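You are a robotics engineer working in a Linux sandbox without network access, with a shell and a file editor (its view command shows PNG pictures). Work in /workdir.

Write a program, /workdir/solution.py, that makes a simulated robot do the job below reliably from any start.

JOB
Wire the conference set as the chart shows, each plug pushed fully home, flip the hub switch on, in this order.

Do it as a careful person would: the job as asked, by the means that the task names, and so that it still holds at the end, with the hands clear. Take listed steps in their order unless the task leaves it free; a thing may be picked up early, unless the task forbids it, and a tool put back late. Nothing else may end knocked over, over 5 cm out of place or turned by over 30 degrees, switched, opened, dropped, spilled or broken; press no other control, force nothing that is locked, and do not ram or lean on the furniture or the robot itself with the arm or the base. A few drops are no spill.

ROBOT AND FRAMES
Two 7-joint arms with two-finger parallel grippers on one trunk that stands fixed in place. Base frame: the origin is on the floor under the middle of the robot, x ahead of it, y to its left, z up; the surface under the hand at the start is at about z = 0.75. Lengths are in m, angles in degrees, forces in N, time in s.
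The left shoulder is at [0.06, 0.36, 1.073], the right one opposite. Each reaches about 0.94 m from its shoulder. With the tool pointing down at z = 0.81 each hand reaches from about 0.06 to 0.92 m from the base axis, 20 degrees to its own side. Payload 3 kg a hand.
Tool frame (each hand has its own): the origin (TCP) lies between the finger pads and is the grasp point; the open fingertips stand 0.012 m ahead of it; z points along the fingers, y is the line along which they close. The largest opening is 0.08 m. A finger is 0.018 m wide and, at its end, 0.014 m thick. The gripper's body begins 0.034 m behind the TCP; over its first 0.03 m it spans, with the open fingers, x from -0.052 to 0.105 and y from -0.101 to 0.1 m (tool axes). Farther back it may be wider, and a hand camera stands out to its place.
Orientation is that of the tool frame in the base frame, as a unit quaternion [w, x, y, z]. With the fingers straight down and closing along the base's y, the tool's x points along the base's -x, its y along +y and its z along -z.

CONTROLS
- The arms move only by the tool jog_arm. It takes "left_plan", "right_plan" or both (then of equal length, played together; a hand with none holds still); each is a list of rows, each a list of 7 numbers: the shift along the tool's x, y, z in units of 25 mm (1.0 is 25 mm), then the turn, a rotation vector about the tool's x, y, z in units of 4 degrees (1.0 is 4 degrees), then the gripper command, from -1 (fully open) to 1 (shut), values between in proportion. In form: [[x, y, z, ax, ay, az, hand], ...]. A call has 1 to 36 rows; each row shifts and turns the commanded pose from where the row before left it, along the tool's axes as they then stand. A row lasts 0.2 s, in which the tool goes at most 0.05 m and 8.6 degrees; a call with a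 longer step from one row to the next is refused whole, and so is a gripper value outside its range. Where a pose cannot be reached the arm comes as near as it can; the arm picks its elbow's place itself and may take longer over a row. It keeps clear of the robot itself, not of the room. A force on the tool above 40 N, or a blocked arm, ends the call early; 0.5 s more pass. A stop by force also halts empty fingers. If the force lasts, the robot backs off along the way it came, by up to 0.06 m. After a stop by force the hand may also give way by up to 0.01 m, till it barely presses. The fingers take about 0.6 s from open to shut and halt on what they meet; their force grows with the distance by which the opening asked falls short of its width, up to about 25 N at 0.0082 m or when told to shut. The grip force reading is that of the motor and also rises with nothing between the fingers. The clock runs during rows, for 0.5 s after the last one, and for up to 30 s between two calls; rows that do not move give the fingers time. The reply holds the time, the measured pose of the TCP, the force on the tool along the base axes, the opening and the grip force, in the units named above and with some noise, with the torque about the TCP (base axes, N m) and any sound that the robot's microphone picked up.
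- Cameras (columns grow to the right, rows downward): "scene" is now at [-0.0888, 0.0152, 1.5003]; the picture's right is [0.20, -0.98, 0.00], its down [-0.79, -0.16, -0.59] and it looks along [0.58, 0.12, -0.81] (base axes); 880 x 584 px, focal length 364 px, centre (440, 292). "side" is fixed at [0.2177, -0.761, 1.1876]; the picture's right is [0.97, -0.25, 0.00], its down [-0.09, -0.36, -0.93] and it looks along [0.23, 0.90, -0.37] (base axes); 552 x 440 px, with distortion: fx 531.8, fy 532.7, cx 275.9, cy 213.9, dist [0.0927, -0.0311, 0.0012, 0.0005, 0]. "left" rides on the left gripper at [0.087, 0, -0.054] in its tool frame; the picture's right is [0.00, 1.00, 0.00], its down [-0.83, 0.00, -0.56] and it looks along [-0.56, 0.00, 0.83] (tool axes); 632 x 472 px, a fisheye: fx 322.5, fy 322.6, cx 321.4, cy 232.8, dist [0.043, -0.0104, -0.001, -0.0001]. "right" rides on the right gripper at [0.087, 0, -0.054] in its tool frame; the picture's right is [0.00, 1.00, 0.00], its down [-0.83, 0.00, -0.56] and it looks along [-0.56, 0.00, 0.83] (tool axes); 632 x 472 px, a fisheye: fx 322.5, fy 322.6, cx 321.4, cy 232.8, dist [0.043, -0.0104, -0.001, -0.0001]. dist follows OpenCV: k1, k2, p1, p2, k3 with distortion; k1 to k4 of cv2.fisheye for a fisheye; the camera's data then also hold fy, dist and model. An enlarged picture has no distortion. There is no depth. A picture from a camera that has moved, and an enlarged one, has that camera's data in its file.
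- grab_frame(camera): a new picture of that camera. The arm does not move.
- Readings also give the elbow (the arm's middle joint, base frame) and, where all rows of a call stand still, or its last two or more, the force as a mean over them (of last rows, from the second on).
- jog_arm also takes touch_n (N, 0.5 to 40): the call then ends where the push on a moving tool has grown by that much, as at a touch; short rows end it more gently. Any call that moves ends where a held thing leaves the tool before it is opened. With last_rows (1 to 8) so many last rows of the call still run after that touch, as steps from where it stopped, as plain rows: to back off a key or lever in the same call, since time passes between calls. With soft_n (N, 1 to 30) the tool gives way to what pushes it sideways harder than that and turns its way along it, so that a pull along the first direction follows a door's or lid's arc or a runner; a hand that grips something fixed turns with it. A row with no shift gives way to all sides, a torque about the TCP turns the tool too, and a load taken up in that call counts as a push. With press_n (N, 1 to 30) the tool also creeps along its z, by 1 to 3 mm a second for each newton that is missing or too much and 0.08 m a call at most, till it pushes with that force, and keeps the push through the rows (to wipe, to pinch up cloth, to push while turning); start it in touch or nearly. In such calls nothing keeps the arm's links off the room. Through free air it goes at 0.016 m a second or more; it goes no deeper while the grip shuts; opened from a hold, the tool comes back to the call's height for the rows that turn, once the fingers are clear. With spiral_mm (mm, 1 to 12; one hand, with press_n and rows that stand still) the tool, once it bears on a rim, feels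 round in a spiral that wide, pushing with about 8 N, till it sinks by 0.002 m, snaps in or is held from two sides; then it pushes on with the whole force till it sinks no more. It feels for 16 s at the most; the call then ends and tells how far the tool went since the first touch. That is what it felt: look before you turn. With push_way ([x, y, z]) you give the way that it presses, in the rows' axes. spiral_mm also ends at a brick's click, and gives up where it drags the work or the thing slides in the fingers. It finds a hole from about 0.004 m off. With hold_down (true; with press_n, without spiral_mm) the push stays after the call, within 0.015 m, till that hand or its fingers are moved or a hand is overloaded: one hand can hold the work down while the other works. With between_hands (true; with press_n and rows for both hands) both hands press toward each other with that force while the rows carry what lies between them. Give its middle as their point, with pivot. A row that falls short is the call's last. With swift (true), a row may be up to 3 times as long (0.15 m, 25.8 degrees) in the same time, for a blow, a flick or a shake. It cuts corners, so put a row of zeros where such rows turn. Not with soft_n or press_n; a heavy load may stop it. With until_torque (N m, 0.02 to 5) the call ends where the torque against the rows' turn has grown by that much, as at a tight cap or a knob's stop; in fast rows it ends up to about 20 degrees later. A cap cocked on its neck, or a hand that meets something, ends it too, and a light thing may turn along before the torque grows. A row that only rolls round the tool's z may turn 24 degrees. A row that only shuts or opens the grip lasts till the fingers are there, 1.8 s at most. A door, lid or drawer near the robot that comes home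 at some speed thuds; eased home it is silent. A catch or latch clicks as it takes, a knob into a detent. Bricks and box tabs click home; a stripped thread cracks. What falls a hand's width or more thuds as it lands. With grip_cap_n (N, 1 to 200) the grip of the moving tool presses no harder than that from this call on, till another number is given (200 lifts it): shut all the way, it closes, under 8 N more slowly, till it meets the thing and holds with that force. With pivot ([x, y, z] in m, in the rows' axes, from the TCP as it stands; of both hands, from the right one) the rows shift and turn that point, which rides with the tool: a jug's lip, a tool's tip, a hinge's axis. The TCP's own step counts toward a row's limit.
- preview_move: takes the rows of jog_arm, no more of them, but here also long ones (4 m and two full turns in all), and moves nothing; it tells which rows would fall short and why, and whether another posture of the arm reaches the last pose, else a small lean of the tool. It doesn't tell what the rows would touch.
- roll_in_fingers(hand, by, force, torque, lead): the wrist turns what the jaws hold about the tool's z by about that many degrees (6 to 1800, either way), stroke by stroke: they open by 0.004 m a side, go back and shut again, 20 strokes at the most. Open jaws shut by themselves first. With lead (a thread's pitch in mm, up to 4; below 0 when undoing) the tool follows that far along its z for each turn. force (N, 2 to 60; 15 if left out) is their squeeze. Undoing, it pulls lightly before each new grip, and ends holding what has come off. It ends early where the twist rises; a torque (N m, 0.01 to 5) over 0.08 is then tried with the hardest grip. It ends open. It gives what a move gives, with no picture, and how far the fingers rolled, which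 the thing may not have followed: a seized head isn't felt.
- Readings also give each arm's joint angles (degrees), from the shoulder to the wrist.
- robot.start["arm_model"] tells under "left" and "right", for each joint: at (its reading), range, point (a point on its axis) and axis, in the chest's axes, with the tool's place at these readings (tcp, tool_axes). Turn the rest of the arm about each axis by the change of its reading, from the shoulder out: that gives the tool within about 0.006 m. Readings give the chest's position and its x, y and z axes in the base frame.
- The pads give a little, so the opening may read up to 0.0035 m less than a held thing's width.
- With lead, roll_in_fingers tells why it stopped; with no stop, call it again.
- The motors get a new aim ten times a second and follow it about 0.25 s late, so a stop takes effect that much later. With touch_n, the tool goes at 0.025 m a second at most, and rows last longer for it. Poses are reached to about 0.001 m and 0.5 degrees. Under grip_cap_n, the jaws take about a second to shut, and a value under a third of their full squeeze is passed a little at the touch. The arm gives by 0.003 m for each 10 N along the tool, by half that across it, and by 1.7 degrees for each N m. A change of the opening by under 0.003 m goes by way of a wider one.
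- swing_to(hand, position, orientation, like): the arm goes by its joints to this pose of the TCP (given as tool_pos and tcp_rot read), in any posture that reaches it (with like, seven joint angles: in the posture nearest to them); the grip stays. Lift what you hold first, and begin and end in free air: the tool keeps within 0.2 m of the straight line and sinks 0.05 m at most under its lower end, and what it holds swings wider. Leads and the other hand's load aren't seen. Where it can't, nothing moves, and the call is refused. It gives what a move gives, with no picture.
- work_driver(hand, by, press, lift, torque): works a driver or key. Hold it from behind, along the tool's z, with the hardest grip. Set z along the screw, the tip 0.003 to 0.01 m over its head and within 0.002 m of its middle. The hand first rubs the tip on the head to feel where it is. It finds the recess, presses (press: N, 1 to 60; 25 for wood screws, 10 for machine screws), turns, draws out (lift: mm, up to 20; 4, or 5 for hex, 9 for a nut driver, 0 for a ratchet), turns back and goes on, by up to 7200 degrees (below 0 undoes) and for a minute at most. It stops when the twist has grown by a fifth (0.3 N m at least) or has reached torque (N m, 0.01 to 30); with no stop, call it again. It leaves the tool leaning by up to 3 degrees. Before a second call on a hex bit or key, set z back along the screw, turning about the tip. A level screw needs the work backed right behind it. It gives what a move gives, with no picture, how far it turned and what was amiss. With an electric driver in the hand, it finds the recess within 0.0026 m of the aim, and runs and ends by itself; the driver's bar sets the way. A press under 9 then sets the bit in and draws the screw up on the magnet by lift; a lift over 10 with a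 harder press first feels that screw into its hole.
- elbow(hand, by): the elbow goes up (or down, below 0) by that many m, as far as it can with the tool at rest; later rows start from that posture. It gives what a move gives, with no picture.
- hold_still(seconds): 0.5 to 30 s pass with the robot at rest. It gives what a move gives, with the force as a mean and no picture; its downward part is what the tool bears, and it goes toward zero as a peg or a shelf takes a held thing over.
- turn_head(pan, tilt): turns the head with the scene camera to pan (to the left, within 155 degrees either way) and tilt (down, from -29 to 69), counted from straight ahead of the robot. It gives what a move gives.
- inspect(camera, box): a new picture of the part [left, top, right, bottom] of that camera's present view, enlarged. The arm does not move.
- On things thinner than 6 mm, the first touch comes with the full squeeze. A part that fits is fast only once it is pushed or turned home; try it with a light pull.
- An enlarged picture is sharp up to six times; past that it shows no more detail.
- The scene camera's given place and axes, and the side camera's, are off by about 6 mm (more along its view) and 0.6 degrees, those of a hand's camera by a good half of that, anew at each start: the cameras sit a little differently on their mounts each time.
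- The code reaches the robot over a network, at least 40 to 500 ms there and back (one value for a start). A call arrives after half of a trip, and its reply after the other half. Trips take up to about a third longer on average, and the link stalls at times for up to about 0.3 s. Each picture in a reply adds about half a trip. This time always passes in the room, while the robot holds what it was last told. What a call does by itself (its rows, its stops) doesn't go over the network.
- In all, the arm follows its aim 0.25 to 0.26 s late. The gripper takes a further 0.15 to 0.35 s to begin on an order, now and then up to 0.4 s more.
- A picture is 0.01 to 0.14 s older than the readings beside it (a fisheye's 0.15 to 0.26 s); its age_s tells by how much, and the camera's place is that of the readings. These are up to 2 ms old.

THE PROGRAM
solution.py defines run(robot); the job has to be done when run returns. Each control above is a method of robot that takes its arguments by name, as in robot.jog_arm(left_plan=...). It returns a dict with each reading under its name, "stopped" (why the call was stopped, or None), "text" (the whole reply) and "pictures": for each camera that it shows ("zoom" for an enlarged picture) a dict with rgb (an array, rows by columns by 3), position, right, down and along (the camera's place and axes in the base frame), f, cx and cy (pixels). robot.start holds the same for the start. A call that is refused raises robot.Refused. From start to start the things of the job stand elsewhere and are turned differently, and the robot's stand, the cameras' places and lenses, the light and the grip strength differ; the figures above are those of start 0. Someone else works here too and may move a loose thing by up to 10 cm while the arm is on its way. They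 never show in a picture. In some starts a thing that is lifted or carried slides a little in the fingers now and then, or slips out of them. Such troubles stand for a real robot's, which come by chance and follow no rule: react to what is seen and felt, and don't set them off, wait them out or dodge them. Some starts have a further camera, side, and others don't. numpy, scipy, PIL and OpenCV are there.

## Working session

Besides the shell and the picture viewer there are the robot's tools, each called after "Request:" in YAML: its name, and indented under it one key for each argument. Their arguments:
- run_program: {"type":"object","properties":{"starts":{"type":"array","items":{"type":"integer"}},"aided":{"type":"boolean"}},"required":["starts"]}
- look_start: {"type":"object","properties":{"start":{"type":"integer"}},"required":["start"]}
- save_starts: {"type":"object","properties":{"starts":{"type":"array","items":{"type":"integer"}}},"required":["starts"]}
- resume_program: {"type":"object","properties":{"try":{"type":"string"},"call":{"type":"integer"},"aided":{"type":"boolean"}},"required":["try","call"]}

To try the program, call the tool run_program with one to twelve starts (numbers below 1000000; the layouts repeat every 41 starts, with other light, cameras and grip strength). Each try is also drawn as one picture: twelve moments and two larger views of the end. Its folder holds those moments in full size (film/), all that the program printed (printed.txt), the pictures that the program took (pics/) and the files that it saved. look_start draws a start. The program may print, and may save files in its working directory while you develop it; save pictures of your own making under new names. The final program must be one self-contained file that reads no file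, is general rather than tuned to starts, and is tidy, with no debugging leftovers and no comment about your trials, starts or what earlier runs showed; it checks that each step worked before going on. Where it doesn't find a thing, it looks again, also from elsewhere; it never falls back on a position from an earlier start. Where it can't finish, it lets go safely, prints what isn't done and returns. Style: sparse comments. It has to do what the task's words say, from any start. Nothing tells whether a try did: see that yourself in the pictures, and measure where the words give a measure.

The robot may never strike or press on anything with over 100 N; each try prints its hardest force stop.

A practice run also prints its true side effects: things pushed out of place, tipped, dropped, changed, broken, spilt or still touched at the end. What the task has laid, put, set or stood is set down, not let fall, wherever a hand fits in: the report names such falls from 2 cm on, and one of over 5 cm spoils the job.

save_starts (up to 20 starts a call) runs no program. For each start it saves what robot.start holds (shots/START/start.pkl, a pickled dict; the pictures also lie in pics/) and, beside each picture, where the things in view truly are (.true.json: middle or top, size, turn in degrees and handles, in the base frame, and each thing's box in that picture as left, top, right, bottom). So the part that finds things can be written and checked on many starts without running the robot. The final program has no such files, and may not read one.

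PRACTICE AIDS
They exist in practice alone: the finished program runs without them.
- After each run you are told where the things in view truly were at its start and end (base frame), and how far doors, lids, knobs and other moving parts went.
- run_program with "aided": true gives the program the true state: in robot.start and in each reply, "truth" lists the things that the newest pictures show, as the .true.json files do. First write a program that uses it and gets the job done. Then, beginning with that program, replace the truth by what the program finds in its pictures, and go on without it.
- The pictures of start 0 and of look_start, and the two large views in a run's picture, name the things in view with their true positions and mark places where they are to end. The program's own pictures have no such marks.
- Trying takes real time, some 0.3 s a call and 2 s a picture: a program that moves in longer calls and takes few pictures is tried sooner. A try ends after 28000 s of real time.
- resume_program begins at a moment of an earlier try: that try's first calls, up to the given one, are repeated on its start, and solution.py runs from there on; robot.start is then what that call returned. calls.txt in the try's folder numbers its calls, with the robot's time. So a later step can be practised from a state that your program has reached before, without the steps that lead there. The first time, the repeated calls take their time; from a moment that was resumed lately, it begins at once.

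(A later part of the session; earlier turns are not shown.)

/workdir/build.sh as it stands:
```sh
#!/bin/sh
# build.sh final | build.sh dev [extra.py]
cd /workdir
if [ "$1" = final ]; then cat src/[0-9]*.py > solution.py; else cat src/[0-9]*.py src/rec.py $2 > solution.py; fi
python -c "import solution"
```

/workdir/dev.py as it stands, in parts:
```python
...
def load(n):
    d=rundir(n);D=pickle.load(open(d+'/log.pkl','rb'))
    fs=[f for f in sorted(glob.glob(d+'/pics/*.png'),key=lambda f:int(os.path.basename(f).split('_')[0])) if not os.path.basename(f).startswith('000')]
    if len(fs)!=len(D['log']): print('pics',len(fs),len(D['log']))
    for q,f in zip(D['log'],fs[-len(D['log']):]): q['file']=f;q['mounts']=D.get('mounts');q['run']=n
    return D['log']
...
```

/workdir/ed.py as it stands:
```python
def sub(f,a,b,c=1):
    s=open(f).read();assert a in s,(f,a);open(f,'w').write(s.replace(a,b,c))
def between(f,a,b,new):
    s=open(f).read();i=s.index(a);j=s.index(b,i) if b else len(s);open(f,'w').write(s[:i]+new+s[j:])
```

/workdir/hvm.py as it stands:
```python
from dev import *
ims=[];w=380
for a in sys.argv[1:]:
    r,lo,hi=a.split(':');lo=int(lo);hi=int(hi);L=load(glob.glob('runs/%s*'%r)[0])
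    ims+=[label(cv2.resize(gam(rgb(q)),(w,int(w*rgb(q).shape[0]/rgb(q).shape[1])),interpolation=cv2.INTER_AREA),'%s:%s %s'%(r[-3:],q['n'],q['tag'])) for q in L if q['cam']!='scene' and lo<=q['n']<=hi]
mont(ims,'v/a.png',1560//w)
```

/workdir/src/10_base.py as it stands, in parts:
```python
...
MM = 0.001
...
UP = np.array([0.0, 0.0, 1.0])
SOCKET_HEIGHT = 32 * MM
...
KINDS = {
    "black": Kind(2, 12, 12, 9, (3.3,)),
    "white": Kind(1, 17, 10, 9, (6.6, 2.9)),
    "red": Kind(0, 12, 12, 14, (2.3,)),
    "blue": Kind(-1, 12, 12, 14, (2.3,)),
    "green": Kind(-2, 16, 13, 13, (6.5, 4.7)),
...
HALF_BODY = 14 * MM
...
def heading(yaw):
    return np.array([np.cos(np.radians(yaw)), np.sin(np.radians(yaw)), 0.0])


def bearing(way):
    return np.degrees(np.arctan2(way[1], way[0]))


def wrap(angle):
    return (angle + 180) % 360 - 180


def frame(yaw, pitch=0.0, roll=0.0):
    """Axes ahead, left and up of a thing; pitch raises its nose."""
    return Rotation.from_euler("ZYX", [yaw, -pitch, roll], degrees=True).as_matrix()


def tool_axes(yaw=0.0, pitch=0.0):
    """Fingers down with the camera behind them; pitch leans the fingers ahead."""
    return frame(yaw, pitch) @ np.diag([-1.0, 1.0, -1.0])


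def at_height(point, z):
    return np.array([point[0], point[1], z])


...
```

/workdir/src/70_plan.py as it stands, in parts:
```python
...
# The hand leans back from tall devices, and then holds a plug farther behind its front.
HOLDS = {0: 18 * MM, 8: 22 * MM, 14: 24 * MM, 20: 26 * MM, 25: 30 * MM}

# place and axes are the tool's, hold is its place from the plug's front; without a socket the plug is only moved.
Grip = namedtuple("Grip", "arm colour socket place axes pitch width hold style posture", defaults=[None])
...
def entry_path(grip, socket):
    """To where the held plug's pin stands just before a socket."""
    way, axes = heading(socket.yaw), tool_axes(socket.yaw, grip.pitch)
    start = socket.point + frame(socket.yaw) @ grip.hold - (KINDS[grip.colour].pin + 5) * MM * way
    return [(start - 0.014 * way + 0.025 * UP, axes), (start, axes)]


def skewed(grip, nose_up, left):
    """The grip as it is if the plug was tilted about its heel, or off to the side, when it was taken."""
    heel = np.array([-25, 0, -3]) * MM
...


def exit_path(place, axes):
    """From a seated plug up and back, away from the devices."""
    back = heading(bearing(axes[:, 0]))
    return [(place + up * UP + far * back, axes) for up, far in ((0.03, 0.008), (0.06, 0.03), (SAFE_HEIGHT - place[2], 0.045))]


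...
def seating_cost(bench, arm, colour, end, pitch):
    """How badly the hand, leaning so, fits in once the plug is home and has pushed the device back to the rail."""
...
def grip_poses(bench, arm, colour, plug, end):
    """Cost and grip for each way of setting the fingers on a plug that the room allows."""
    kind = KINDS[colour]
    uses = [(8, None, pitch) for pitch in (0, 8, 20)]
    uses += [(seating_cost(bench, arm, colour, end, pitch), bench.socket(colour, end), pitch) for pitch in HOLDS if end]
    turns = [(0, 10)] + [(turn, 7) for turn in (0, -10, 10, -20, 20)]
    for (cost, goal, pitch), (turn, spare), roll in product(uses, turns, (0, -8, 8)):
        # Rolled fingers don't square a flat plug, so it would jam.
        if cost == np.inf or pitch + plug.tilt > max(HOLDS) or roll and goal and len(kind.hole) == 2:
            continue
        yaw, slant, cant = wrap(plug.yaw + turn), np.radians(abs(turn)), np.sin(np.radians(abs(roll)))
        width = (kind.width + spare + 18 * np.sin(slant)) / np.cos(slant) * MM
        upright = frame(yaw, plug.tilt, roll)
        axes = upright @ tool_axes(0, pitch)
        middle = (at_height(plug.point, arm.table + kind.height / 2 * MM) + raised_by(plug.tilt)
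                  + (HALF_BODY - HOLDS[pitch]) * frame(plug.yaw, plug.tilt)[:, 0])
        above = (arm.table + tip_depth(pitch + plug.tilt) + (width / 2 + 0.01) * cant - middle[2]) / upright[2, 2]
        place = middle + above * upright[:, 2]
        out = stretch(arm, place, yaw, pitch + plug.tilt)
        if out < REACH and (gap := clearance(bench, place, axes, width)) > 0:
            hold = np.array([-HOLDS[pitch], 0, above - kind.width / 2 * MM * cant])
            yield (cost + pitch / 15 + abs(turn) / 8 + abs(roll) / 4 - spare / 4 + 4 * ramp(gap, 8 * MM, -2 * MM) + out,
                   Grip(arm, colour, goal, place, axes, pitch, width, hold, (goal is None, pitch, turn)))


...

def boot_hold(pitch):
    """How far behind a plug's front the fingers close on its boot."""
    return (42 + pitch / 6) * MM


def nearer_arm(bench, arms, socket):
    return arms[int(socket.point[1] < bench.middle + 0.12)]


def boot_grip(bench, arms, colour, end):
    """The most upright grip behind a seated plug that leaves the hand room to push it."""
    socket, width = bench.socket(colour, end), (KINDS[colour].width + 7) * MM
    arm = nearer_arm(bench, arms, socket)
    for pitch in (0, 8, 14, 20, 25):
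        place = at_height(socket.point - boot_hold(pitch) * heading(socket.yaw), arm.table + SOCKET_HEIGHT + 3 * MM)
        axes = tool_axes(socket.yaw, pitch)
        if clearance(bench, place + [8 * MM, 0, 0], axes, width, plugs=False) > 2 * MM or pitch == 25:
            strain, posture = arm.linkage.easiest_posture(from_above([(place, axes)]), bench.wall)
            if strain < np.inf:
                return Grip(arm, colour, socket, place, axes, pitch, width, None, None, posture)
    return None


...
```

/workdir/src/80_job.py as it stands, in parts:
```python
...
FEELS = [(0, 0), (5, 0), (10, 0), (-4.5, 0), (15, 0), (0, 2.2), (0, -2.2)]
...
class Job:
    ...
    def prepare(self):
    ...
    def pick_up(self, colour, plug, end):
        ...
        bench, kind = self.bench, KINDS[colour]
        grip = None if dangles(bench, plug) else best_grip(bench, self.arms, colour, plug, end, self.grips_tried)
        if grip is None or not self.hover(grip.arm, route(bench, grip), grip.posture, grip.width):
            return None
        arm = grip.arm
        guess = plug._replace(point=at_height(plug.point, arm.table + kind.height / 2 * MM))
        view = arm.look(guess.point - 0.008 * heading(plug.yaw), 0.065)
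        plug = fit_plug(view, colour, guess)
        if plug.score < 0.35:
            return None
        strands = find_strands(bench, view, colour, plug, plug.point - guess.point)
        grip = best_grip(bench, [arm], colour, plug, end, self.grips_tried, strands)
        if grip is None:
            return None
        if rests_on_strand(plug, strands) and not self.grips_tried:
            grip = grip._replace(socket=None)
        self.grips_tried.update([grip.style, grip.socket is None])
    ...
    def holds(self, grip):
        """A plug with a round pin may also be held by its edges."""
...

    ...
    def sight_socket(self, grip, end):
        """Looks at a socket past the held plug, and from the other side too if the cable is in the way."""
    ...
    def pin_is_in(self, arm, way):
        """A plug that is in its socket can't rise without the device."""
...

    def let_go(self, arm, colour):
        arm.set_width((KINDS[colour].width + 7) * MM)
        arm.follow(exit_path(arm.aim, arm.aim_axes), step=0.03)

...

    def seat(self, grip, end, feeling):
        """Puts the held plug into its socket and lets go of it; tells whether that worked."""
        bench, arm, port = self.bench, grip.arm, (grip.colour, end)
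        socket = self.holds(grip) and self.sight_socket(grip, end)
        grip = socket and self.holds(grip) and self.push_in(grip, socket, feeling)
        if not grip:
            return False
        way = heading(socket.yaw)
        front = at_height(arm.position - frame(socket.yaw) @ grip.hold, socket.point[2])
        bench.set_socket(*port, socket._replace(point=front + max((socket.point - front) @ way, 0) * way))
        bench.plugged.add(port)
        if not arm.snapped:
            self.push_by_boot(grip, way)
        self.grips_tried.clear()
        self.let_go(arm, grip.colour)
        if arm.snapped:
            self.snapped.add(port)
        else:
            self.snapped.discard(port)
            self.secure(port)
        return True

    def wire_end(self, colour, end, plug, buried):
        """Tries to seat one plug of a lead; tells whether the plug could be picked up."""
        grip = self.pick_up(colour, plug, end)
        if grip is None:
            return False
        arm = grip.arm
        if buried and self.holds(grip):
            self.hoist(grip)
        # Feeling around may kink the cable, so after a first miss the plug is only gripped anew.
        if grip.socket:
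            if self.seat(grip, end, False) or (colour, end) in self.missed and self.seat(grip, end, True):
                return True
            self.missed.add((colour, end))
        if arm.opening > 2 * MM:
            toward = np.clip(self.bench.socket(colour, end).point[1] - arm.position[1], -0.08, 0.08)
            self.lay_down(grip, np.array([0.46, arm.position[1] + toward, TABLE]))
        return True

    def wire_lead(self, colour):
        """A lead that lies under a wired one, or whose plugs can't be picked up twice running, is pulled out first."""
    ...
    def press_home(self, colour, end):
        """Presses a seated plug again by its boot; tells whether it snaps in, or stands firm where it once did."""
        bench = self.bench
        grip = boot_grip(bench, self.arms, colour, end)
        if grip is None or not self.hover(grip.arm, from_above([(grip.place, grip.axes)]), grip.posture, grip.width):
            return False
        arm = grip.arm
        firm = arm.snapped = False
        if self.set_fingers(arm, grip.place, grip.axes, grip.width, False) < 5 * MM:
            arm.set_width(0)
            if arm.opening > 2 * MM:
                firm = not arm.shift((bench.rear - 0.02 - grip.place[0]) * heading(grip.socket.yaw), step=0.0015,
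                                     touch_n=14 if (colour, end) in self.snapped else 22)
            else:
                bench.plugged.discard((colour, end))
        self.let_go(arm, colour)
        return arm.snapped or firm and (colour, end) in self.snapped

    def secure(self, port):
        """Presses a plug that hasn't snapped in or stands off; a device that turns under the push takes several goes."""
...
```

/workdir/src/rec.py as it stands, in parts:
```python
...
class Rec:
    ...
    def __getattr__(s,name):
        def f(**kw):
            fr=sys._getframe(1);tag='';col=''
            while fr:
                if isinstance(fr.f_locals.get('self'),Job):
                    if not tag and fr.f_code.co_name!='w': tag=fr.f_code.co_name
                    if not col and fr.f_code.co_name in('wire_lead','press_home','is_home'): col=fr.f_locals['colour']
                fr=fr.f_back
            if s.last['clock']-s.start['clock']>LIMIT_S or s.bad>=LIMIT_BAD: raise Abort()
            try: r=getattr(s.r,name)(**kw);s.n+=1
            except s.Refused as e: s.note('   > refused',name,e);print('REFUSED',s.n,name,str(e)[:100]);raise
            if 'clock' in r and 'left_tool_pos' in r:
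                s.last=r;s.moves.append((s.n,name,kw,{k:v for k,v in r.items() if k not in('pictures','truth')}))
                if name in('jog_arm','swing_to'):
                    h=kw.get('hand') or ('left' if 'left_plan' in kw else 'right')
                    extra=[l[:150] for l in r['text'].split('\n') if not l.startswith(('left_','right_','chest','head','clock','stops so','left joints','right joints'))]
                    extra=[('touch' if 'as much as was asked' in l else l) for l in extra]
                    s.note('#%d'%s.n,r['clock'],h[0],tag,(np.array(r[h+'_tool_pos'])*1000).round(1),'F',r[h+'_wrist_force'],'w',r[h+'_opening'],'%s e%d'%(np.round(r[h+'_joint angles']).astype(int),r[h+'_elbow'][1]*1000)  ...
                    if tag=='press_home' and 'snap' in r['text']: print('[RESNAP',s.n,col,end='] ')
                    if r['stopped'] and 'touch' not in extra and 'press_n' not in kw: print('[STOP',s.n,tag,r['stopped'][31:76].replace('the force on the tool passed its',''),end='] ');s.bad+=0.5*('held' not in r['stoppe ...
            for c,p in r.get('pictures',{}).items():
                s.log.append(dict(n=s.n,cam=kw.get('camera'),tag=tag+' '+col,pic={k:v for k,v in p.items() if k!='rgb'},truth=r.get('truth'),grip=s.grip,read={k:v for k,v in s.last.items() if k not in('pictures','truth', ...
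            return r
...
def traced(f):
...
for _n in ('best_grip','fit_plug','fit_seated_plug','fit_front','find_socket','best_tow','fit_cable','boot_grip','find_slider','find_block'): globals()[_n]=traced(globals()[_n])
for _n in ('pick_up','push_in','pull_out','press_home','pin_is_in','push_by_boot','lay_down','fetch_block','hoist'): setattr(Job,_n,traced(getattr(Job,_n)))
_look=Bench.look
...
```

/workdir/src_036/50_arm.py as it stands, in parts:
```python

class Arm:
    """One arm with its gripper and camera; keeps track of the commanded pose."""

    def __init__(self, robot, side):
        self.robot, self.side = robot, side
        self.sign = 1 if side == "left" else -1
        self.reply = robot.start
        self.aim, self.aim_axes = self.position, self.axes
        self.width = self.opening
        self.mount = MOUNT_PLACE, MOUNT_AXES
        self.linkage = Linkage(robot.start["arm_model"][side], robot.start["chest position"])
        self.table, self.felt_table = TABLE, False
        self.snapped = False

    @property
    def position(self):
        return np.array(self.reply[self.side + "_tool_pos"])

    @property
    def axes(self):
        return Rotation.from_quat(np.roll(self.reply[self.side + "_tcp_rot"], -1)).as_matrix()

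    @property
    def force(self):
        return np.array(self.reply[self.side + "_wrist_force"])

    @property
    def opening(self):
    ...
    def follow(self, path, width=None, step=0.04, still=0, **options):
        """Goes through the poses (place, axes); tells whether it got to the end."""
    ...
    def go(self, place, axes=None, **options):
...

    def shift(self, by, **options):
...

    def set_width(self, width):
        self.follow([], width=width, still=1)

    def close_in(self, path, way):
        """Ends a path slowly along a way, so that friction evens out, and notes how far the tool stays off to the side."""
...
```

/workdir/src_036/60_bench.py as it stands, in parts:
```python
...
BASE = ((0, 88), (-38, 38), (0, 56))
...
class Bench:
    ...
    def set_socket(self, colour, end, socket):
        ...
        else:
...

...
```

Request:
run_program:
  starts: [6,3]
  aided: true

```text
start 6: the program ran to its end; ended at 548 s after 234 calls; force stops 0; side effects: none; picture: runs/038_start6/film.png
truly, at the start (base frame, m): black lead middle [0.294, 0.327, 0.752]; black plug middle [0.429, 0.37, 0.756], turned -87.0 degrees; black plug middle [0.43, 0.296, 0.756], turned -87.0 degrees; white lead middle [0.402, -0.029, 0.752]; white plug middle [0.541, -0.046, 0.755], turned -110.0 degrees; white plug middle [0.513, -0.111, 0.755], turned -111.0 degrees; red lead middle [0.356, 0.038, 0.754]; red plug middle [0.497, 0.091, 0.756], turned -79.0 degrees; red plug middle [0.483, 0.04, 0.756], turned -74.0 degrees; blue lead middle [0.379, 0.259, 0.753]; blue plug middle [0.52, 0.251, 0.756], turned -107.0 degrees; blue plug middle [0.499, 0.182, 0.756], turned -107.0 degrees; green lead middle [0.383, -0.202, 0.752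]; green plug middle [0.523, -0.226, 0.756], turned -115.0 degrees; green plug middle [0.493, -0.292, 0.756], turned -115.0 degrees; hub switch middle [0.61, 0.058, 0.814], slid to 0.0 (shut 0.0, open 0.012)
truly, at the end (base frame, m): black lead middle [0.483, 0.304, 0.771]; black plug middle [0.578, 0.513, 0.782], turned -90.0 degrees; black plug middle [0.458, 0.051, 0.759], turned -180.0 degrees; white lead middle [0.454, 0.281, 0.765]; white plug middle [0.578, 0.15, 0.781], turned 88.0 degrees; white plug middle [0.574, 0.395, 0.782], turned 103.0 degrees; red lead middle [0.447, 0.198, 0.761]; red plug middle [0.579, 0.286, 0.782], turned -93.0 degrees; red plug middle [0.579, 0.112, 0.782], turned -91.0 degrees; blue lead middle [0.441, 0.145, 0.757]; blue plug middle [0.449, 0.299, 0.756], turned -178.0 degrees; blue plug middle [0.516, 0.201, 0.756], turned 110.0 degrees; green lead middle [0.464, -0.046, 0.761]; green plug middle [0.577, 0.036, 0.782], turned -91.0 degrees; green plug middle [0.58, -0.197, 0.782], turned -93.0 degrees; hub switch middle [0.627, 0.057, 0.814], slid to 0.0 (shut 0.0, open 0.012)
truly, parts that move: hub switch slides from 0 (shut) to 12 (open) mm: 0 at the start, 0 to 0 on the way, 0 at the end
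18:red 
 red (0, 0) yaw -11 JAM [560.2 302.  791. ] y-10.4 p14.2 r0.1 F[-2.5 -0.9 -0.7] 
    soft no [562.7 296.9 791.3] y-9.8 p13.8 r1.2 F[-10.7  -0.8   0.4] 
    soft no [564.9 290.4 791.4] y-9.7 p13.8 r1.3 F[-13.6  -0.9  -2.1] .in | push_by_boot 44:red 
 red (-4.0, 0.0) yaw -6 JAM [547.7 119.1 790.3] y-5.9 p3.6 r-0.0 F[-2.8  0.7  0.1] 
    soft no [557.  118.4 787.6] y-5.8 p3.0 r0.3 F[-12.1   1.3   0.6] 
    soft no [560.8 118.2 787.7] y-6.0 p3.1 r0.3 F[-12.6   2.1   1.8] in | 64:gre 
 green (5.0, 4.0) yaw -2 JAM [543.4  42.  787.6] y-2.7 p-4.8 r-0.2 F[-1.4 -0.4  2.9] 
    soft no [555.6  39.9 789.1] y-2.9 p-5.2 r-0.1 F[-9.7 -2.9  2. ] 
    soft snap [571.8  35.6 788.9] y-2.7 p-5.3 r-0.1 F[-5.3 -1.9 -1.2] in | 82:gre 
 green (-5.0, -4.0) yaw -4 snap in | 105:pull-whi 113:whi- 121:whi- 140:pull-whi 151:whi 
 white (5.0, 4.0) yaw 14 snap in | 167:whi 
 white (-5.0, -4.0) yaw -4 snap in | REFUSED 177 swing_to it found no way there; nothing moved
REFUSED 178 swing_to it found no way there; nothing moved
REFUSED 179 swing_to it found no way there; nothing moved
195:pull-bla 206:bla 
 black (5.0, 0.0) yaw -1 snap in | tilt-20 217:bla- 223:bla- 226:pull-bla-FAIL 227:pull-bla-FAIL tilt-20 231:bla- ABORT
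clock 548.0 calls 231

start 3: the program ran to its end; ended at 253 s after 135 calls; force stops 0; side effects: none; picture: runs/038_start3/film.png
truly, at the start (base frame, m): black lead middle [0.351, 0.347, 0.752]; black plug middle [0.486, 0.31, 0.756], turned -120.0 degrees; black plug middle [0.45, 0.248, 0.756], turned -120.0 degrees; white lead middle [0.369, -0.249, 0.752]; white plug middle [0.473, -0.156, 0.755], turned -63.0 degrees; white plug middle [0.505, -0.221, 0.755], turned -63.0 degrees; red lead middle [0.4, 0.003, 0.752]; red plug middle [0.541, 0.024, 0.756], turned -96.0 degrees; red plug middle [0.533, -0.048, 0.756], turned -96.0 degrees; blue lead middle [0.363, 0.157, 0.752]; blue plug middle [0.503, 0.176, 0.756], turned -97.0 degrees; blue plug middle [0.494, 0.105, 0.756], turned -97.0 degrees; green lead middle [0.381, -0.384, 0.752]; green plug middle [0.482, -0.284, 0.756], turned -60.0 degrees; green plug middle [0.518, -0.347, 0.756], turned -60.0 degrees; hub switch middle [0.629, -0.041, 0.814], slid to 0.0 (shut 0.0, open 0.012)
truly, at the end (base frame, m): black lead middle [0.351, 0.347, 0.752]; black plug middle [0.486, 0.31, 0.756], turned -120.0 degrees; black plug middle [0.45, 0.248, 0.756], turned -120.0 degrees; white lead middle [0.369, -0.249, 0.752]; white plug middle [0.473, -0.156, 0.755], turned -63.0 degrees; white plug middle [0.505, -0.221, 0.755], turned -63.0 degrees; red lead middle [0.448, 0.108, 0.764]; red plug middle [0.58, 0.199, 0.782], turned -92.0 degrees; red plug middle [0.581, 0.013, 0.782], turned -90.0 degrees; blue lead middle [0.363, 0.157, 0.752]; blue plug middle [0.503, 0.176, 0.756], turned -97.0 degrees; blue plug middle [0.494, 0.105, 0.756], turned -97.0 degrees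; green lead middle [0.431, -0.174, 0.758]; green plug middle [0.577, -0.063, 0.781], turned -91.0 degrees; green plug middle [0.521, -0.344, 0.756], turned -126.0 degrees; hub switch middle [0.63, -0.041, 0.814], slid to 0.0 (shut 0.0, open 0.012)
truly, parts that move: hub switch slides from 0 (shut) to 12 (open) mm: 0 at the start, 0 to 0 on the way, 0 at the end
19:red 
 red (0, 0) yaw -3 snap in | 34:red 
 red (-4.0, 0.0) yaw 0 JAM [553.8  12.4 790.9] y0.1 p17.9 r0.1 F[ 0.8 -0.2 -0.6] 
    soft no [554.5  12.4 790.7] y0.1 p17.6 r0.3 F[-12.9  -0.5   0.1] 
    soft no [554.6  12.5 790.7] y-0.1 p17.5 r0.2 F[-14.8   0.1   0.6] .in | push_by_boot red54/none press_home 66:red 
 red (5.0, 4.0) yaw 4 JAM [554.1   9.7 796.2] y4.1 p15.0 r0.2 F[-0.8  0.8  1.3] 
    soft no [562.1  10.6 798.1] y3.6 p14.5 r0.2 F[-10.6  -1.2   0.5] 
    soft no [562.4  10.6 798.2] y3.6 p14.4 r0.2 F[-14.1  -0.1   1.7] .in | push_by_boot 90:gre 
 green (-5.0, -4.0) yaw -4 JAM [562.5 -61.1 787.2] y-3.8 p4.4 r-0.1 F[-2.4 -0.9 -1.2] 
    soft no [564.6 -61.1 784.7] y-3.7 p4.4 r-0.2 F[-8.2  0.6 -5.2] 
    soft no [568.9 -61.2 783.5] y-4.0 p4.3 r0.5 F[-12.9   0.5  -0.3] .in | push_by_boot gre79/7.1 press_home gre81/6.8 press_home gre80/6.5 press_home ABORT
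clock 253.2 calls 135
```

```bash
cd /workdir && python - <<'E'
import pickle,glob
D=pickle.load(open(glob.glob('runs/038_start6*')[0]+'/log.pkl','rb'))
for m in [m for m in D['moves'] if 'press_n' in m[2]][4:6]:
    print(m[3]['stopped'],'|',m[3]['text'].split('head pan')[1])
E
cat > src/x8.py <<'E'

RNG=np.random.default_rng(1)
def pose_txt(arm):
    a=arm.axes;return '%s y%.1f p%.1f F%s'%((arm.position*1000).round(1),np.degrees(np.arctan2(-a[0,1],a[1,1])),np.degrees(np.arcsin(-a[2,0])),arm.force)
def rocking_path(place, axes, mouth, yaw, lean):
    back = mouth + 0.088 * heading(yaw)
    path = []
    for share in np.linspace(0, 1, 19)[1:]:
        angle, size = 3 * np.pi * share, lean * min(1, 6 * share, 6 - 6 * share)
        square, rock = frame(-yaw * min(1, 1.5 * share)), frame(size * np.cos(angle), -size * np.sin(angle))
        path.append((back + square @ (mouth - back + rock @ (place - mouth)), square @ rock @ axes))
    return path
def rock(self,arm,mouth,yaw):
    for lean in (3,6):
        if not arm.snapped:
            m=arm.aim+arm.aim_axes@mouth
            arm.follow(rocking_path(arm.aim,arm.aim_axes,m,yaw,lean),press_n=14,push_way=(arm.aim_axes.T@heading(yaw)).tolist());arm.aim=arm.position;yaw=0
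            print('\n    rock','snap' if arm.snapped else 'no',pose_txt(arm),end=' ')
def push_in(self, grip, socket, feeling):
    arm=grip.arm
    e=(float(RNG.choice([-5,-4,4,5])),float(RNG.choice([-4,0,4]))) if (grip.colour,'device') not in self.missed and (grip.colour,'hub') not in self.missed and len(self.bench.plugged) else (0,0)
    socket=socket._replace(yaw=socket.yaw+e[1]);way=heading(socket.yaw)
    arm.snapped=False
    trial=skewed(grip,e[0],0);path=entry_path(trial,socket);place,axes=path[-1]
    arm.close_in(path,way)
    stroke=[(place + far * way, axes) for far in (MM, self.bench.rear + 0.02 - place[0])]
    arm.follow(stroke, step=0.002, touch_n=15)
    print('\n',grip.colour,e,'yaw %.0f'%socket.yaw,'snap' if arm.snapped else 'JAM '+pose_txt(arm),end=' ')
    rock(self,arm,-tool_axes(0,grip.pitch).T@grip.hold,socket.yaw)
    if self.pin_is_in(arm, way): return grip
    arm.shift(-(KINDS[grip.colour].pin + 8) * MM * way, step=0.005)
    arm.go(arm.aim + 0.04 * UP - 0.01 * way, tool_axes(socket.yaw, grip.pitch), step=0.02)
Job.push_in=traced(push_in)
def dev_work(job):
    job.prepare()
    for c in ('red','green')+('white','black')*(job.bench.middle<0.1): job.wire_lead(c)
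LIMIT_BAD=4
E
sed -i 's/("white","black")\*(job/XX/; s/\*(job.bench.middle<0.1)/*int(job.bench.middle<0.1)/' src/x8.py; ./build.sh dev src/x8.py
```

```text
None | , tilt: [3.0, 52.0]
None | , tilt: [3.0, 52.0]
heard: snap
```

Request:
run_program:
  starts: [6,3]
  aided: true

```text
start 6: the program ran to its end; ended at 172 s after 81 calls; force stops 0; side effects: none; picture: runs/039_start6/film.png
truly, at the start (base frame, m): black lead middle [0.294, 0.327, 0.752]; black plug middle [0.429, 0.37, 0.756], turned -87.0 degrees; black plug middle [0.43, 0.296, 0.756], turned -87.0 degrees; white lead middle [0.402, -0.029, 0.752]; white plug middle [0.541, -0.046, 0.755], turned -110.0 degrees; white plug middle [0.513, -0.111, 0.755], turned -111.0 degrees; red lead middle [0.356, 0.038, 0.754]; red plug middle [0.497, 0.091, 0.756], turned -79.0 degrees; red plug middle [0.483, 0.04, 0.756], turned -74.0 degrees; blue lead middle [0.379, 0.259, 0.753]; blue plug middle [0.52, 0.251, 0.756], turned -107.0 degrees; blue plug middle [0.499, 0.182, 0.756], turned -107.0 degrees; green lead middle [0.383, -0.202, 0.752]; green plug middle [0.523, -0.226, 0.756], turned -115.0 degrees; green plug middle [0.493, -0.292, 0.756], turned -115.0 degrees; hub switch middle [0.61, 0.058, 0.814], slid to 0.0 (shut 0.0, open 0.012)
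truly, at the end (base frame, m): black lead middle [0.294, 0.327, 0.752]; black plug middle [0.429, 0.37, 0.756], turned -87.0 degrees; black plug middle [0.43, 0.296, 0.756], turned -87.0 degrees; white lead middle [0.402, -0.029, 0.752]; white plug middle [0.541, -0.046, 0.755], turned -110.0 degrees; white plug middle [0.513, -0.111, 0.755], turned -111.0 degrees; red lead middle [0.448, 0.197, 0.764]; red plug middle [0.581, 0.28, 0.782], turned -90.0 degrees; red plug middle [0.581, 0.107, 0.782], turned -90.0 degrees; blue lead middle [0.379, 0.258, 0.753]; blue plug middle [0.52, 0.251, 0.756], turned -107.0 degrees; blue plug middle [0.499, 0.182, 0.756], turned -108.0 degrees; green lead middle [0.452, -0.079, 0.764]; green plug middle [0.58, 0.031, 0.782], turned -90.0 degrees; green plug middle [0.58, -0.197, 0.782], turned -94.0 degrees; hub switch middle [0.63, 0.053, 0.814], slid to 0.0 (shut 0.0, open 0.012)
truly, parts that move: hub switch slides from 0 (shut) to 12 (open) mm: 0 at the start, 0 to 0 on the way, 0 at the end
18:red 
 red (0, 0) yaw -11 JAM [559.9 302.  790.9] y-10.2 p14.0 F[-3.1 -1.3  0.2] 
    rock snap [569.3 280.2 790.9] y-0.0 p13.3 F[-15.9   1.7   4. ] in | 36:red 
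 red (-4.0, 0.0) yaw -6 JAM [548.1 119.8 788.2] y-5.9 p4.0 F[-0.1  0.4 -0.8] 
    rock no [568.9 107.2 786.2] y-0.3 p3.6 F[-9.7 -0.3 -4.2] 
    rock snap [575.3 106.6 787.7] y-0.2 p3.2 F[-15.1   1.2   2.3] in | 54:gre 
 green (5.0, 4.0) yaw 4 JAM [563.6  28.2 787.6] y3.8 p-4.9 F[-0.9  0.4  1.6] 
    rock no [565.2  32.4 787.9] y-0.4 p-5.2 F[-13.7 -11.4   9.3] 
    rock snap [574.9  31.6 787.2] y-0.3 p-5.2 F[-10.8 -10.7   5.9] in | 72:gre 
 green (-5.0, -4.0) yaw -4 snap in | Not done: black lead at the device, black lead at the hub, white lead at the device, white lead at the hub, blue lead at the device, blue lead at the hub, hub switch
clock 171.8 calls 81

start 3: the program ran to its end; ended at 623 s after 263 calls; force stops 0; side effects: none; picture: runs/039_start3/film.png
truly, at the start (base frame, m): black lead middle [0.351, 0.347, 0.752]; black plug middle [0.486, 0.31, 0.756], turned -120.0 degrees; black plug middle [0.45, 0.248, 0.756], turned -120.0 degrees; white lead middle [0.369, -0.249, 0.752]; white plug middle [0.473, -0.156, 0.755], turned -63.0 degrees; white plug middle [0.505, -0.221, 0.755], turned -63.0 degrees; red lead middle [0.4, 0.003, 0.752]; red plug middle [0.541, 0.024, 0.756], turned -96.0 degrees; red plug middle [0.533, -0.048, 0.756], turned -96.0 degrees; blue lead middle [0.363, 0.157, 0.752]; blue plug middle [0.503, 0.176, 0.756], turned -97.0 degrees; blue plug middle [0.494, 0.105, 0.756], turned -97.0 degrees; green lead middle [0.381, -0.384, 0.752]; green plug middle [0.482, -0.284, 0.756], turned -60.0 degrees; green plug middle [0.518, -0.347, 0.756], turned -60.0 degrees; hub switch middle [0.629, -0.041, 0.814], slid to 0.0 (shut 0.0, open 0.012)
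truly, at the end (base frame, m): black lead middle [0.462, 0.237, 0.765]; black plug middle [0.574, 0.386, 0.781], turned -78.0 degrees; black plug middle [0.579, 0.089, 0.783], turned -90.0 degrees; white lead middle [0.455, 0.177, 0.763]; white plug middle [0.578, 0.297, 0.781], turned -89.0 degrees; white plug middle [0.579, 0.051, 0.782], turned -91.0 degrees; red lead middle [0.449, 0.112, 0.764]; red plug middle [0.581, 0.198, 0.782], turned -91.0 degrees; red plug middle [0.581, 0.013, 0.782], turned -90.0 degrees; blue lead middle [0.363, 0.157, 0.752]; blue plug middle [0.503, 0.176, 0.756], turned -97.0 degrees; blue plug middle [0.494, 0.105, 0.756], turned -97.0 degrees; green lead middle [0.453, -0.176, 0.763]; green plug middle [0.58, -0.063, 0.782], turned -90.0 degrees; green plug middle [0.581, -0.294, 0.782], turned -91.0 degrees; hub switch middle [0.63, -0.041, 0.814], slid to 0.0 (shut 0.0, open 0.012)
truly, parts that move: hub switch slides from 0 (shut) to 12 (open) mm: 0 at the start, 0 to 0 on the way, 0 at the end
19:red 
 red (0, 0) yaw -3 snap in | 34:red 
 red (-4.0, 0.0) yaw 0 JAM [563.9  12.7 787.9] y0.0 p17.6 F[ 2.7 -1.4 -2.5] 
    rock snap [568.5  12.8 788.7] y-0.2 p17.4 F[-15.4   1.5   1.2] in | 51:gre 
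 green (5.0, 4.0) yaw 4 JAM [565.9 -64.6 789.5] y4.1 p-4.8 F[-3.1 -1.6  4.7] 
    rock no [573.9 -62.1 789.4] y-0.7 p-4.8 F[-12.2 -13.2   9.2] 
    rock snap [576.6 -62.2 788.5] y-0.3 p-5.0 F[-15.5 -13.5   9.1] in | 68:gre 
 green (-5.0, -4.0) yaw -1 snap in | 90:pull-whi 102:whi 
 white (5.0, 4.0) yaw 4 JAM [556.2 293.9 794.3] y3.8 p19.9 F[-2.4  0.1  0.7] 
    rock no [556.8 301.4 793.8] y-0.5 p19.3 F[-13.6  -3.8   0.7] 
    rock no [557.  302.3 793.3] y-0.1 p19.5 F[-15.2  -1.5   1.2] .FAIL | lay_down 130:whi 
 white (0, 0) yaw -0 snap in | tilt-6 142:whi- tilt-6 150:whi- 167:pull-whi tilt-6 177:whi~relay lay_down tilt-6 189:whi- tilt-8 199:whi 
 white (0, 0) yaw 0 snap in | REFUSED 208 swing_to it found no way there; nothing moved
REFUSED 209 swing_to it found no way there; nothing moved
REFUSED 210 swing_to it found no way there; nothing moved
224:pull-bla 235:bla 
 black (-5.0, -4.0) yaw 7 snap in | 250:bla 
 black (5.0, 0.0) yaw 0 JAM [566.7  89.6 788.6] y0.2 p-5.5 F[-2.   0.1  0.2] 
    rock no [568.1  88.8 790.1] y-0.0 p-5.5 F[-15.9   1.    6.1] 
    rock snap [575.4  88.9 790.7] y0.1 p-5.2 F[-13.3   2.2   6.7] in | Not done: blue lead at the device, blue lead at the hub, hub switch
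clock 622.2 calls 260
```

```bash
cd /workdir && python - <<'E'
from ed import *
J='src/80_job.py'
sub('src/70_plan.py','''def exit_path(''','''def rocking_path(place, axes, mouth, yaw, lean):
    """Round in a cone about a socket, while following its device as that turns square against the rail."""
    back, path = mouth + BASE[0][1] * MM * heading(yaw), []
    for share in np.linspace(0, 1, 19)[1:]:
        angle, size = 3 * np.pi * share, lean * min(1, 6 * share, 6 - 6 * share)
        square, rock = frame(-yaw * min(1, 1.5 * share)), frame(size * np.cos(angle), -size * np.sin(angle))
        path.append((back + square @ (mouth - back + rock @ (place - mouth)), square @ rock @ axes))
    return path


def exit_path(''')
sub('src/70_plan.py','''        place = at_height(socket.point - boot_hold(pitch) * heading(socket.yaw), arm.table + SOCKET_HEIGHT + 3 * MM)
''','''        hold = np.array([-42 - pitch / 6, 0, 3]) * MM
        place = at_height(socket.point, arm.table + SOCKET_HEIGHT) + frame(socket.yaw) @ hold
''')
sub('src/70_plan.py','pitch, width, None, None, posture)','pitch, width, hold, None, posture)')
between('src/70_plan.py','def boot_hold','def nearer_arm','')
between(J,'    def push_in','    def let_go','''    def push_in(self, grip, socket, feels):
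        """Pushes the plug at its socket, for each way that it may be off; gives the grip with which the pin went in."""
        arm, way, lead_in = grip.arm, heading(socket.yaw), entry_path(grip, socket)[:-1]
        arm.snapped = False
        for trial in (skewed(grip, *feel) for feel in feels):
            place, axes = entry_path(trial, socket)[-1]
            if not arm.close_in(lead_in + [(place, axes)], way):
                break
            lead_in, stroke = [], [(place + far * way, axes) for far in (MM, self.bench.rear + 0.02 - place[0])]
            arm.follow(stroke, step=0.002, touch_n=15 if len(feels) == 1 else 8)
            if len(feels) == 1 or self.pin_is_in(arm, way):
                self.rock(trial, (3, 6, 7))
                if self.pin_is_in(arm, heading(arm.yaw)):
                    return trial
                break
        arm.shift(-(KINDS[grip.colour].pin + 8) * MM * heading(arm.yaw), step=0.005)
        arm.go(arm.aim + 0.04 * UP - 0.01 * way, tool_axes(socket.yaw, grip.pitch), step=0.02)
        return None

    def rock(self, grip, leans):
        """Frees a jammed plug by rocking it under a steady push, till it snaps in."""
        arm = grip.arm
        for lean in leans:
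            if not arm.snapped and arm.opening > 2 * MM:
                arm.follow(rocking_path(arm.aim, arm.aim_axes, arm.aim - frame(arm.yaw) @ grip.hold, arm.yaw, lean),
                           press_n=14, push_way=(heading(arm.yaw) @ arm.aim_axes).tolist())
                arm.aim = arm.aim + heading(arm.yaw) * ((arm.position - arm.aim) @ heading(arm.yaw))

    def pin_is_in(self, arm, way):
        """A plug that is in its socket can't rise without the device."""
        if arm.snapped:
            return True
        place = arm.aim
        free = arm.follow([(place - 2 * MM * way + up * MM * UP, arm.aim_axes) for up in (0, 6)], step=0.0015, still=3,
                          touch_n=6) and arm.force[2] > -1.6
        arm.go(place, step=0.003)
        return not free

''')
E
./tr.sh 039_start3 100 114 | grep -v "rest\|hover" | cut -c1-150; ./tr.sh 039_start3 136 200 | grep "fit_plug\|best_grip\|pick_up\|touch" | cut -c1-150;./tr.sh 037_start129 130 140 | grep "fit_plug\|best_grip\|pick_up\|touch" | cut -c1-150; python hvm.py 039_start3:138:148 039_start3:170:198 037_start129:132:135 038_start6:215:218
```

```text
#100 229.1 l set_fingers [ 421.5 -176. 766.4] F [0.7, -0.1, -0.9] w 0.0273 
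#101 230.5 l pick_up [ 421.4 -175.9 766.4] F [0.1, -0.1, -0.4] w 0.016 
#102 232.3 l pick_up [ 422.8 -176.5 825.1] F [0.4, 0.8, -0.4] w 0.016 
 > pick_up white device Grip(l [ 421. -176.] yaw 6 p25 roll 0 style (False, 25, 0) hold [-30. 0. 11.3])
#103 237.2 l sight_socket [528.5 253. 885.7] F [0.4, -0.3, 0.4] w 0.016 [100 36 -73 145 90 19 -49] e142 
 > find_socket white S([592.1 297.5] 0.0 0.99)
#105 240.4 l push_in [549.1 294.6 795.3] F [0.0, 0.2, 0.1] w 0.016 
#106 242.8 l push_in [556.2 293.9 794.3] F [-2.4, 0.1, 0.7] w 0.016 touch
#107 247.2 l rock [556.8 301.4 793.8] F [-13.6, -3.8, 0.7] w 0.016 [ 76 47 -56 136 100 27 -62] e123 
#108 251.5 l rock [557. 302.3 793.3] F [-15.2, -1.5, 1.2] w 0.016 [ 70 42 -50 135 98 21 -63] e146 
#109 253.9 l pin_is_in [558.4 302.6 798.6] F [-5.9, -0.1, -0.8] w 0.016 
#110 255.3 l pin_is_in [558.3 302.8 795. ] F [-10.4, -0.2, 5.0] w 0.016 
 > pin_is_in False
#111 256.8 l push_in [545.2 300.8 793.1] F [0.7, 0.5, 0.1] w 0.016 
#112 258.2 l push_in [534.3 299.7 832.8] F [0.6, -0.3, -0.6] w 0.016 
 > push_in None
#113 260.4 l lay_down [483.9 367.6 784.1] F [0.0, -0.4, 0.0] w 0.016 
#114 262.6 l lay_down [483.9 367.4 770.3] F [-0.7, -0.4, 0.2] w 0.016 touch
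 > best_grip white device Grip(r [470. 329.] yaw 50 p25 roll 0 style (False, 25, 0) hold [-30. 0. 9.5])
 > fit_plug white S([480. 342.7] 48.5 0.77 tilt -6)
 > best_grip white device None
 > pick_up white device None
 > best_grip white device Grip(r [470. 329.] yaw 49 p25 roll 0 style (False, 25, 0) hold [-30. 0. 9.5])
 > fit_plug white S([480. 342.9] 48.5 0.78 tilt -6)
 > best_grip white device None
 > pick_up white device None
#159 360.5 l set_fingers [438.4 292.4 762.3] F [0.7, 0.1, 0.7] w 0.014 touch
 > best_grip white device Grip(l [456. -51.] yaw -84 p20 roll 0 style (False, 20, 0) hold [-26. 0. 9.3])
 > fit_plug white S([453.7 -63.8] -84.0 0.69 tilt -6)
 > best_grip white device Grip(l [452. -49.] yaw -84 p25 roll 0 style (False, 25, 0) hold [-30. 0. 6.4])
#176 405.7 l pick_up [452. -48.9 766.2] F [0.2, -0.7, 0.4] w 0.0162 
#177 409.6 l pick_up [451.8 -49.4 825.5] F [0.6, 0.2, -1.0] w 0.0162 
 > pick_up white device Grip(l [452. -49.] yaw -84 p25 roll 0 style (False, 25, 0) hold [-30. 0. 8.3])
 > best_grip white device Grip(l [458. -11.] yaw -43 p20 roll 0 style (False, 20, 0) hold [-26. 0. 9.3])
 > fit_plug white S([464.5 -20.8] -43.0 0.34 tilt -6)
 > pick_up white device None
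 > best_grip white device Grip(l [458. -11.] yaw -43 p20 roll 0 style (False, 20, 0) hold [-26. 0. 9.3])
 > fit_plug white S([464.1 -20.4] -42.5 0.40 tilt -8)
 > best_grip white device Grip(l [456. -13.] yaw -42 p20 roll 0 style (False, 20, 0) hold [-26. 0. 5.5])
#198 449.5 l pick_up [456.3 -12.4 764.8] F [-0.3, 0.3, 0.5] w 0.0159 
#199 452.2 l pick_up [456.5 -12.5 825.5] F [0.2, 0.1, -0.1] w 0.0159 
 > pick_up white device Grip(l [456. -12.] yaw -42 p20 roll 0 style (False, 20, 0) hold [-26. 0. 6.5])
 > best_grip blue hub Grip(l [415. 266.] yaw 83 p0 roll 0 style (False, 0, 0) hold [-18. 0. 6.3])
 > fit_plug blue S([412. 269.2] 77.0 0.85 tilt -12)
 > best_grip blue hub None
 > pick_up blue hub None
 > best_grip blue hub Grip(l [415. 266.] yaw 83 p0 roll 0 style (False, 0, 0) hold [-18. 0. 6.3])
 > fit_plug blue S([412.3 269.2] 77.0 0.84 tilt -12)
 > best_grip blue hub None
 > pick_up blue hub None
```

View /workdir/v/a.png

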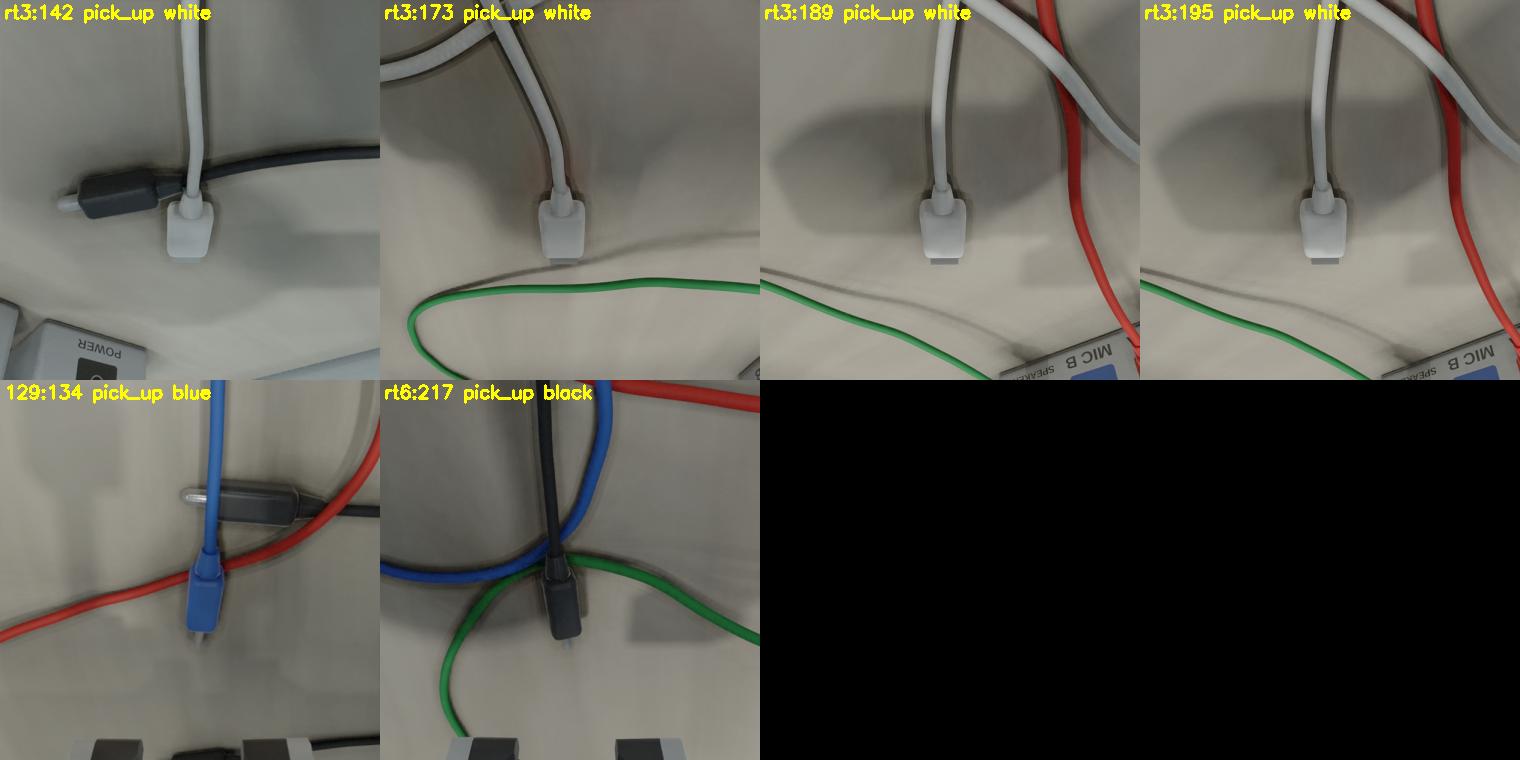

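```bash
cd /workdir && python - <<'E'
from ed import *
J='src/80_job.py'
between(J,'    def rock(self','    def let_go','''    def rock(self, grip, leans):
        """Frees a jammed plug by rocking it under a steady push, till it snaps in."""
        arm = grip.arm
        for lean in leans:
            if not arm.snapped and arm.opening > 2 * MM:
                arm.press(rocking_path(arm.aim, arm.aim_axes, arm.aim - frame(arm.yaw) @ grip.hold, arm.yaw, lean), 14)

    def pin_is_in(self, arm):
        """A plug that is in its socket can't rise without the device."""
        if arm.snapped:
            return True
        place = arm.aim
        free = arm.shift(6 * MM * UP - MM * heading(arm.yaw), step=0.0015, still=3, touch_n=6) and arm.force[2] > -1.6
        arm.go(place, step=0.003)
        return not free

''')
sub(J,'self.pin_is_in(arm, way)','self.pin_is_in(arm)')
sub(J,'self.pin_is_in(arm, heading(arm.yaw))','self.pin_is_in(arm)')
between(J,'    def seat(self','    def wire_end','''    def seat(self, grip, end, feels):
        """Puts the held plug into its socket and lets go of it; tells whether that worked."""
        bench, arm, port = self.bench, grip.arm, (grip.colour, end)
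        socket = self.holds(grip) and self.sight_socket(grip, end)
        grip = socket and self.holds(grip) and self.push_in(grip, socket, feels)
        if not grip:
            return False
        way, front = heading(arm.yaw), at_height(arm.position - frame(arm.yaw) @ grip.hold, socket.point[2])
        bench.set_socket(*port, socket._replace(point=front + max((socket.point - front) @ way, 0) * way, yaw=arm.yaw))
        bench.plugged.add(port)
        self.grips_tried.clear()
        self.let_go(arm, grip.colour)
        if arm.snapped:
            self.snapped.add(port)
        else:
            self.snapped.discard(port)
            self.secure(port)
        return True

''')
sub(J,'self.seat(grip, end, False) or (colour, end) in self.missed and self.seat(grip, end, True)','self.seat(grip, end, FEELS[:1]) or (colour, end) in self.missed and self.seat(grip, end, FEELS)')
between(J,'                firm = not arm.shift((bench.rear','            else:','''                firm = not arm.shift((bench.rear - 0.02 - grip.place[0]) * heading(arm.yaw), step=0.0015, touch_n=14)
                self.rock(grip, (2,) if (colour, end) in self.snapped else (3, 5))
''')
sub(J,'return arm.snapped or firm and (colour','return arm.snapped or firm and (colour')
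A='src/50_arm.py'
sub(A,'''    @property
    def force(self):''','''    @property
    def yaw(self):
        return wrap(bearing(self.aim_axes[:, 1]) - 90)

    @property
    def force(self):''')
sub(A,'''    def set_width(self''','''    def press(self, path, force):
        """Follows a path while pushing ahead with a force, then takes the push off."""
        self.follow(path, press_n=force, push_way=(heading(self.yaw) @ self.aim_axes).tolist())
        way = heading(self.yaw)
        self.aim = self.aim + ((self.position - self.aim) @ way + force * ARM_GIVE) * way
        self.shift(-force * ARM_GIVE * way)

    def set_width(self''')
sub(A,'''
class Arm:''','''
ARM_GIVE = 0.15 * MM


class Arm:''')
P='src/70_plan.py'
sub(P,'''    uses = [(8, None, pitch) for pitch in (0, 8, 20)]
    uses += [(seating_cost(bench, arm, colour, end, pitch), bench.socket(colour, end), pitch) for pitch in HOLDS if end]
''','''    uses = [(8, None, pitch, HOLDS[pitch]) for pitch in (0, 8, 20)] + [(9, None, pitch, NOSE_HOLD) for pitch in (0, 14)]
    uses += [(seating_cost(bench, arm, colour, end, pitch), bench.socket(colour, end), pitch, behind)
             for pitch, behind in HOLDS.items() if end]
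''')
sub(P,'for (cost, goal, pitch), (turn, spare), roll in','for (cost, goal, pitch, behind), (turn, spare), roll in')
sub(P,'(HALF_BODY - HOLDS[pitch]) * frame','(HALF_BODY - behind) * frame')
sub(P,'np.array([-HOLDS[pitch], 0, above','np.array([-behind, 0, above')
sub(P,'''25: 30 * MM}
''','''25: 30 * MM}
NOSE_HOLD = 8 * MM
''')
sub(J,'if plug.score < 0.35:','if plug.score < 0.3:')
sub('src/rec.py',"'pin_is_in','push_by_boot',","'pin_is_in',")
sub('src/rec.py',"                    if tag=='press_home' and","                    if 'press_n' in kw: print('R',end='')\n                    if tag=='press_home' and")
sub('src/rec.py'," or 'press_n' in kw else ''"," else ''")
E
python scm.py 037_start125:150:335 037_start141:140:265
```

```text
(no output)
```

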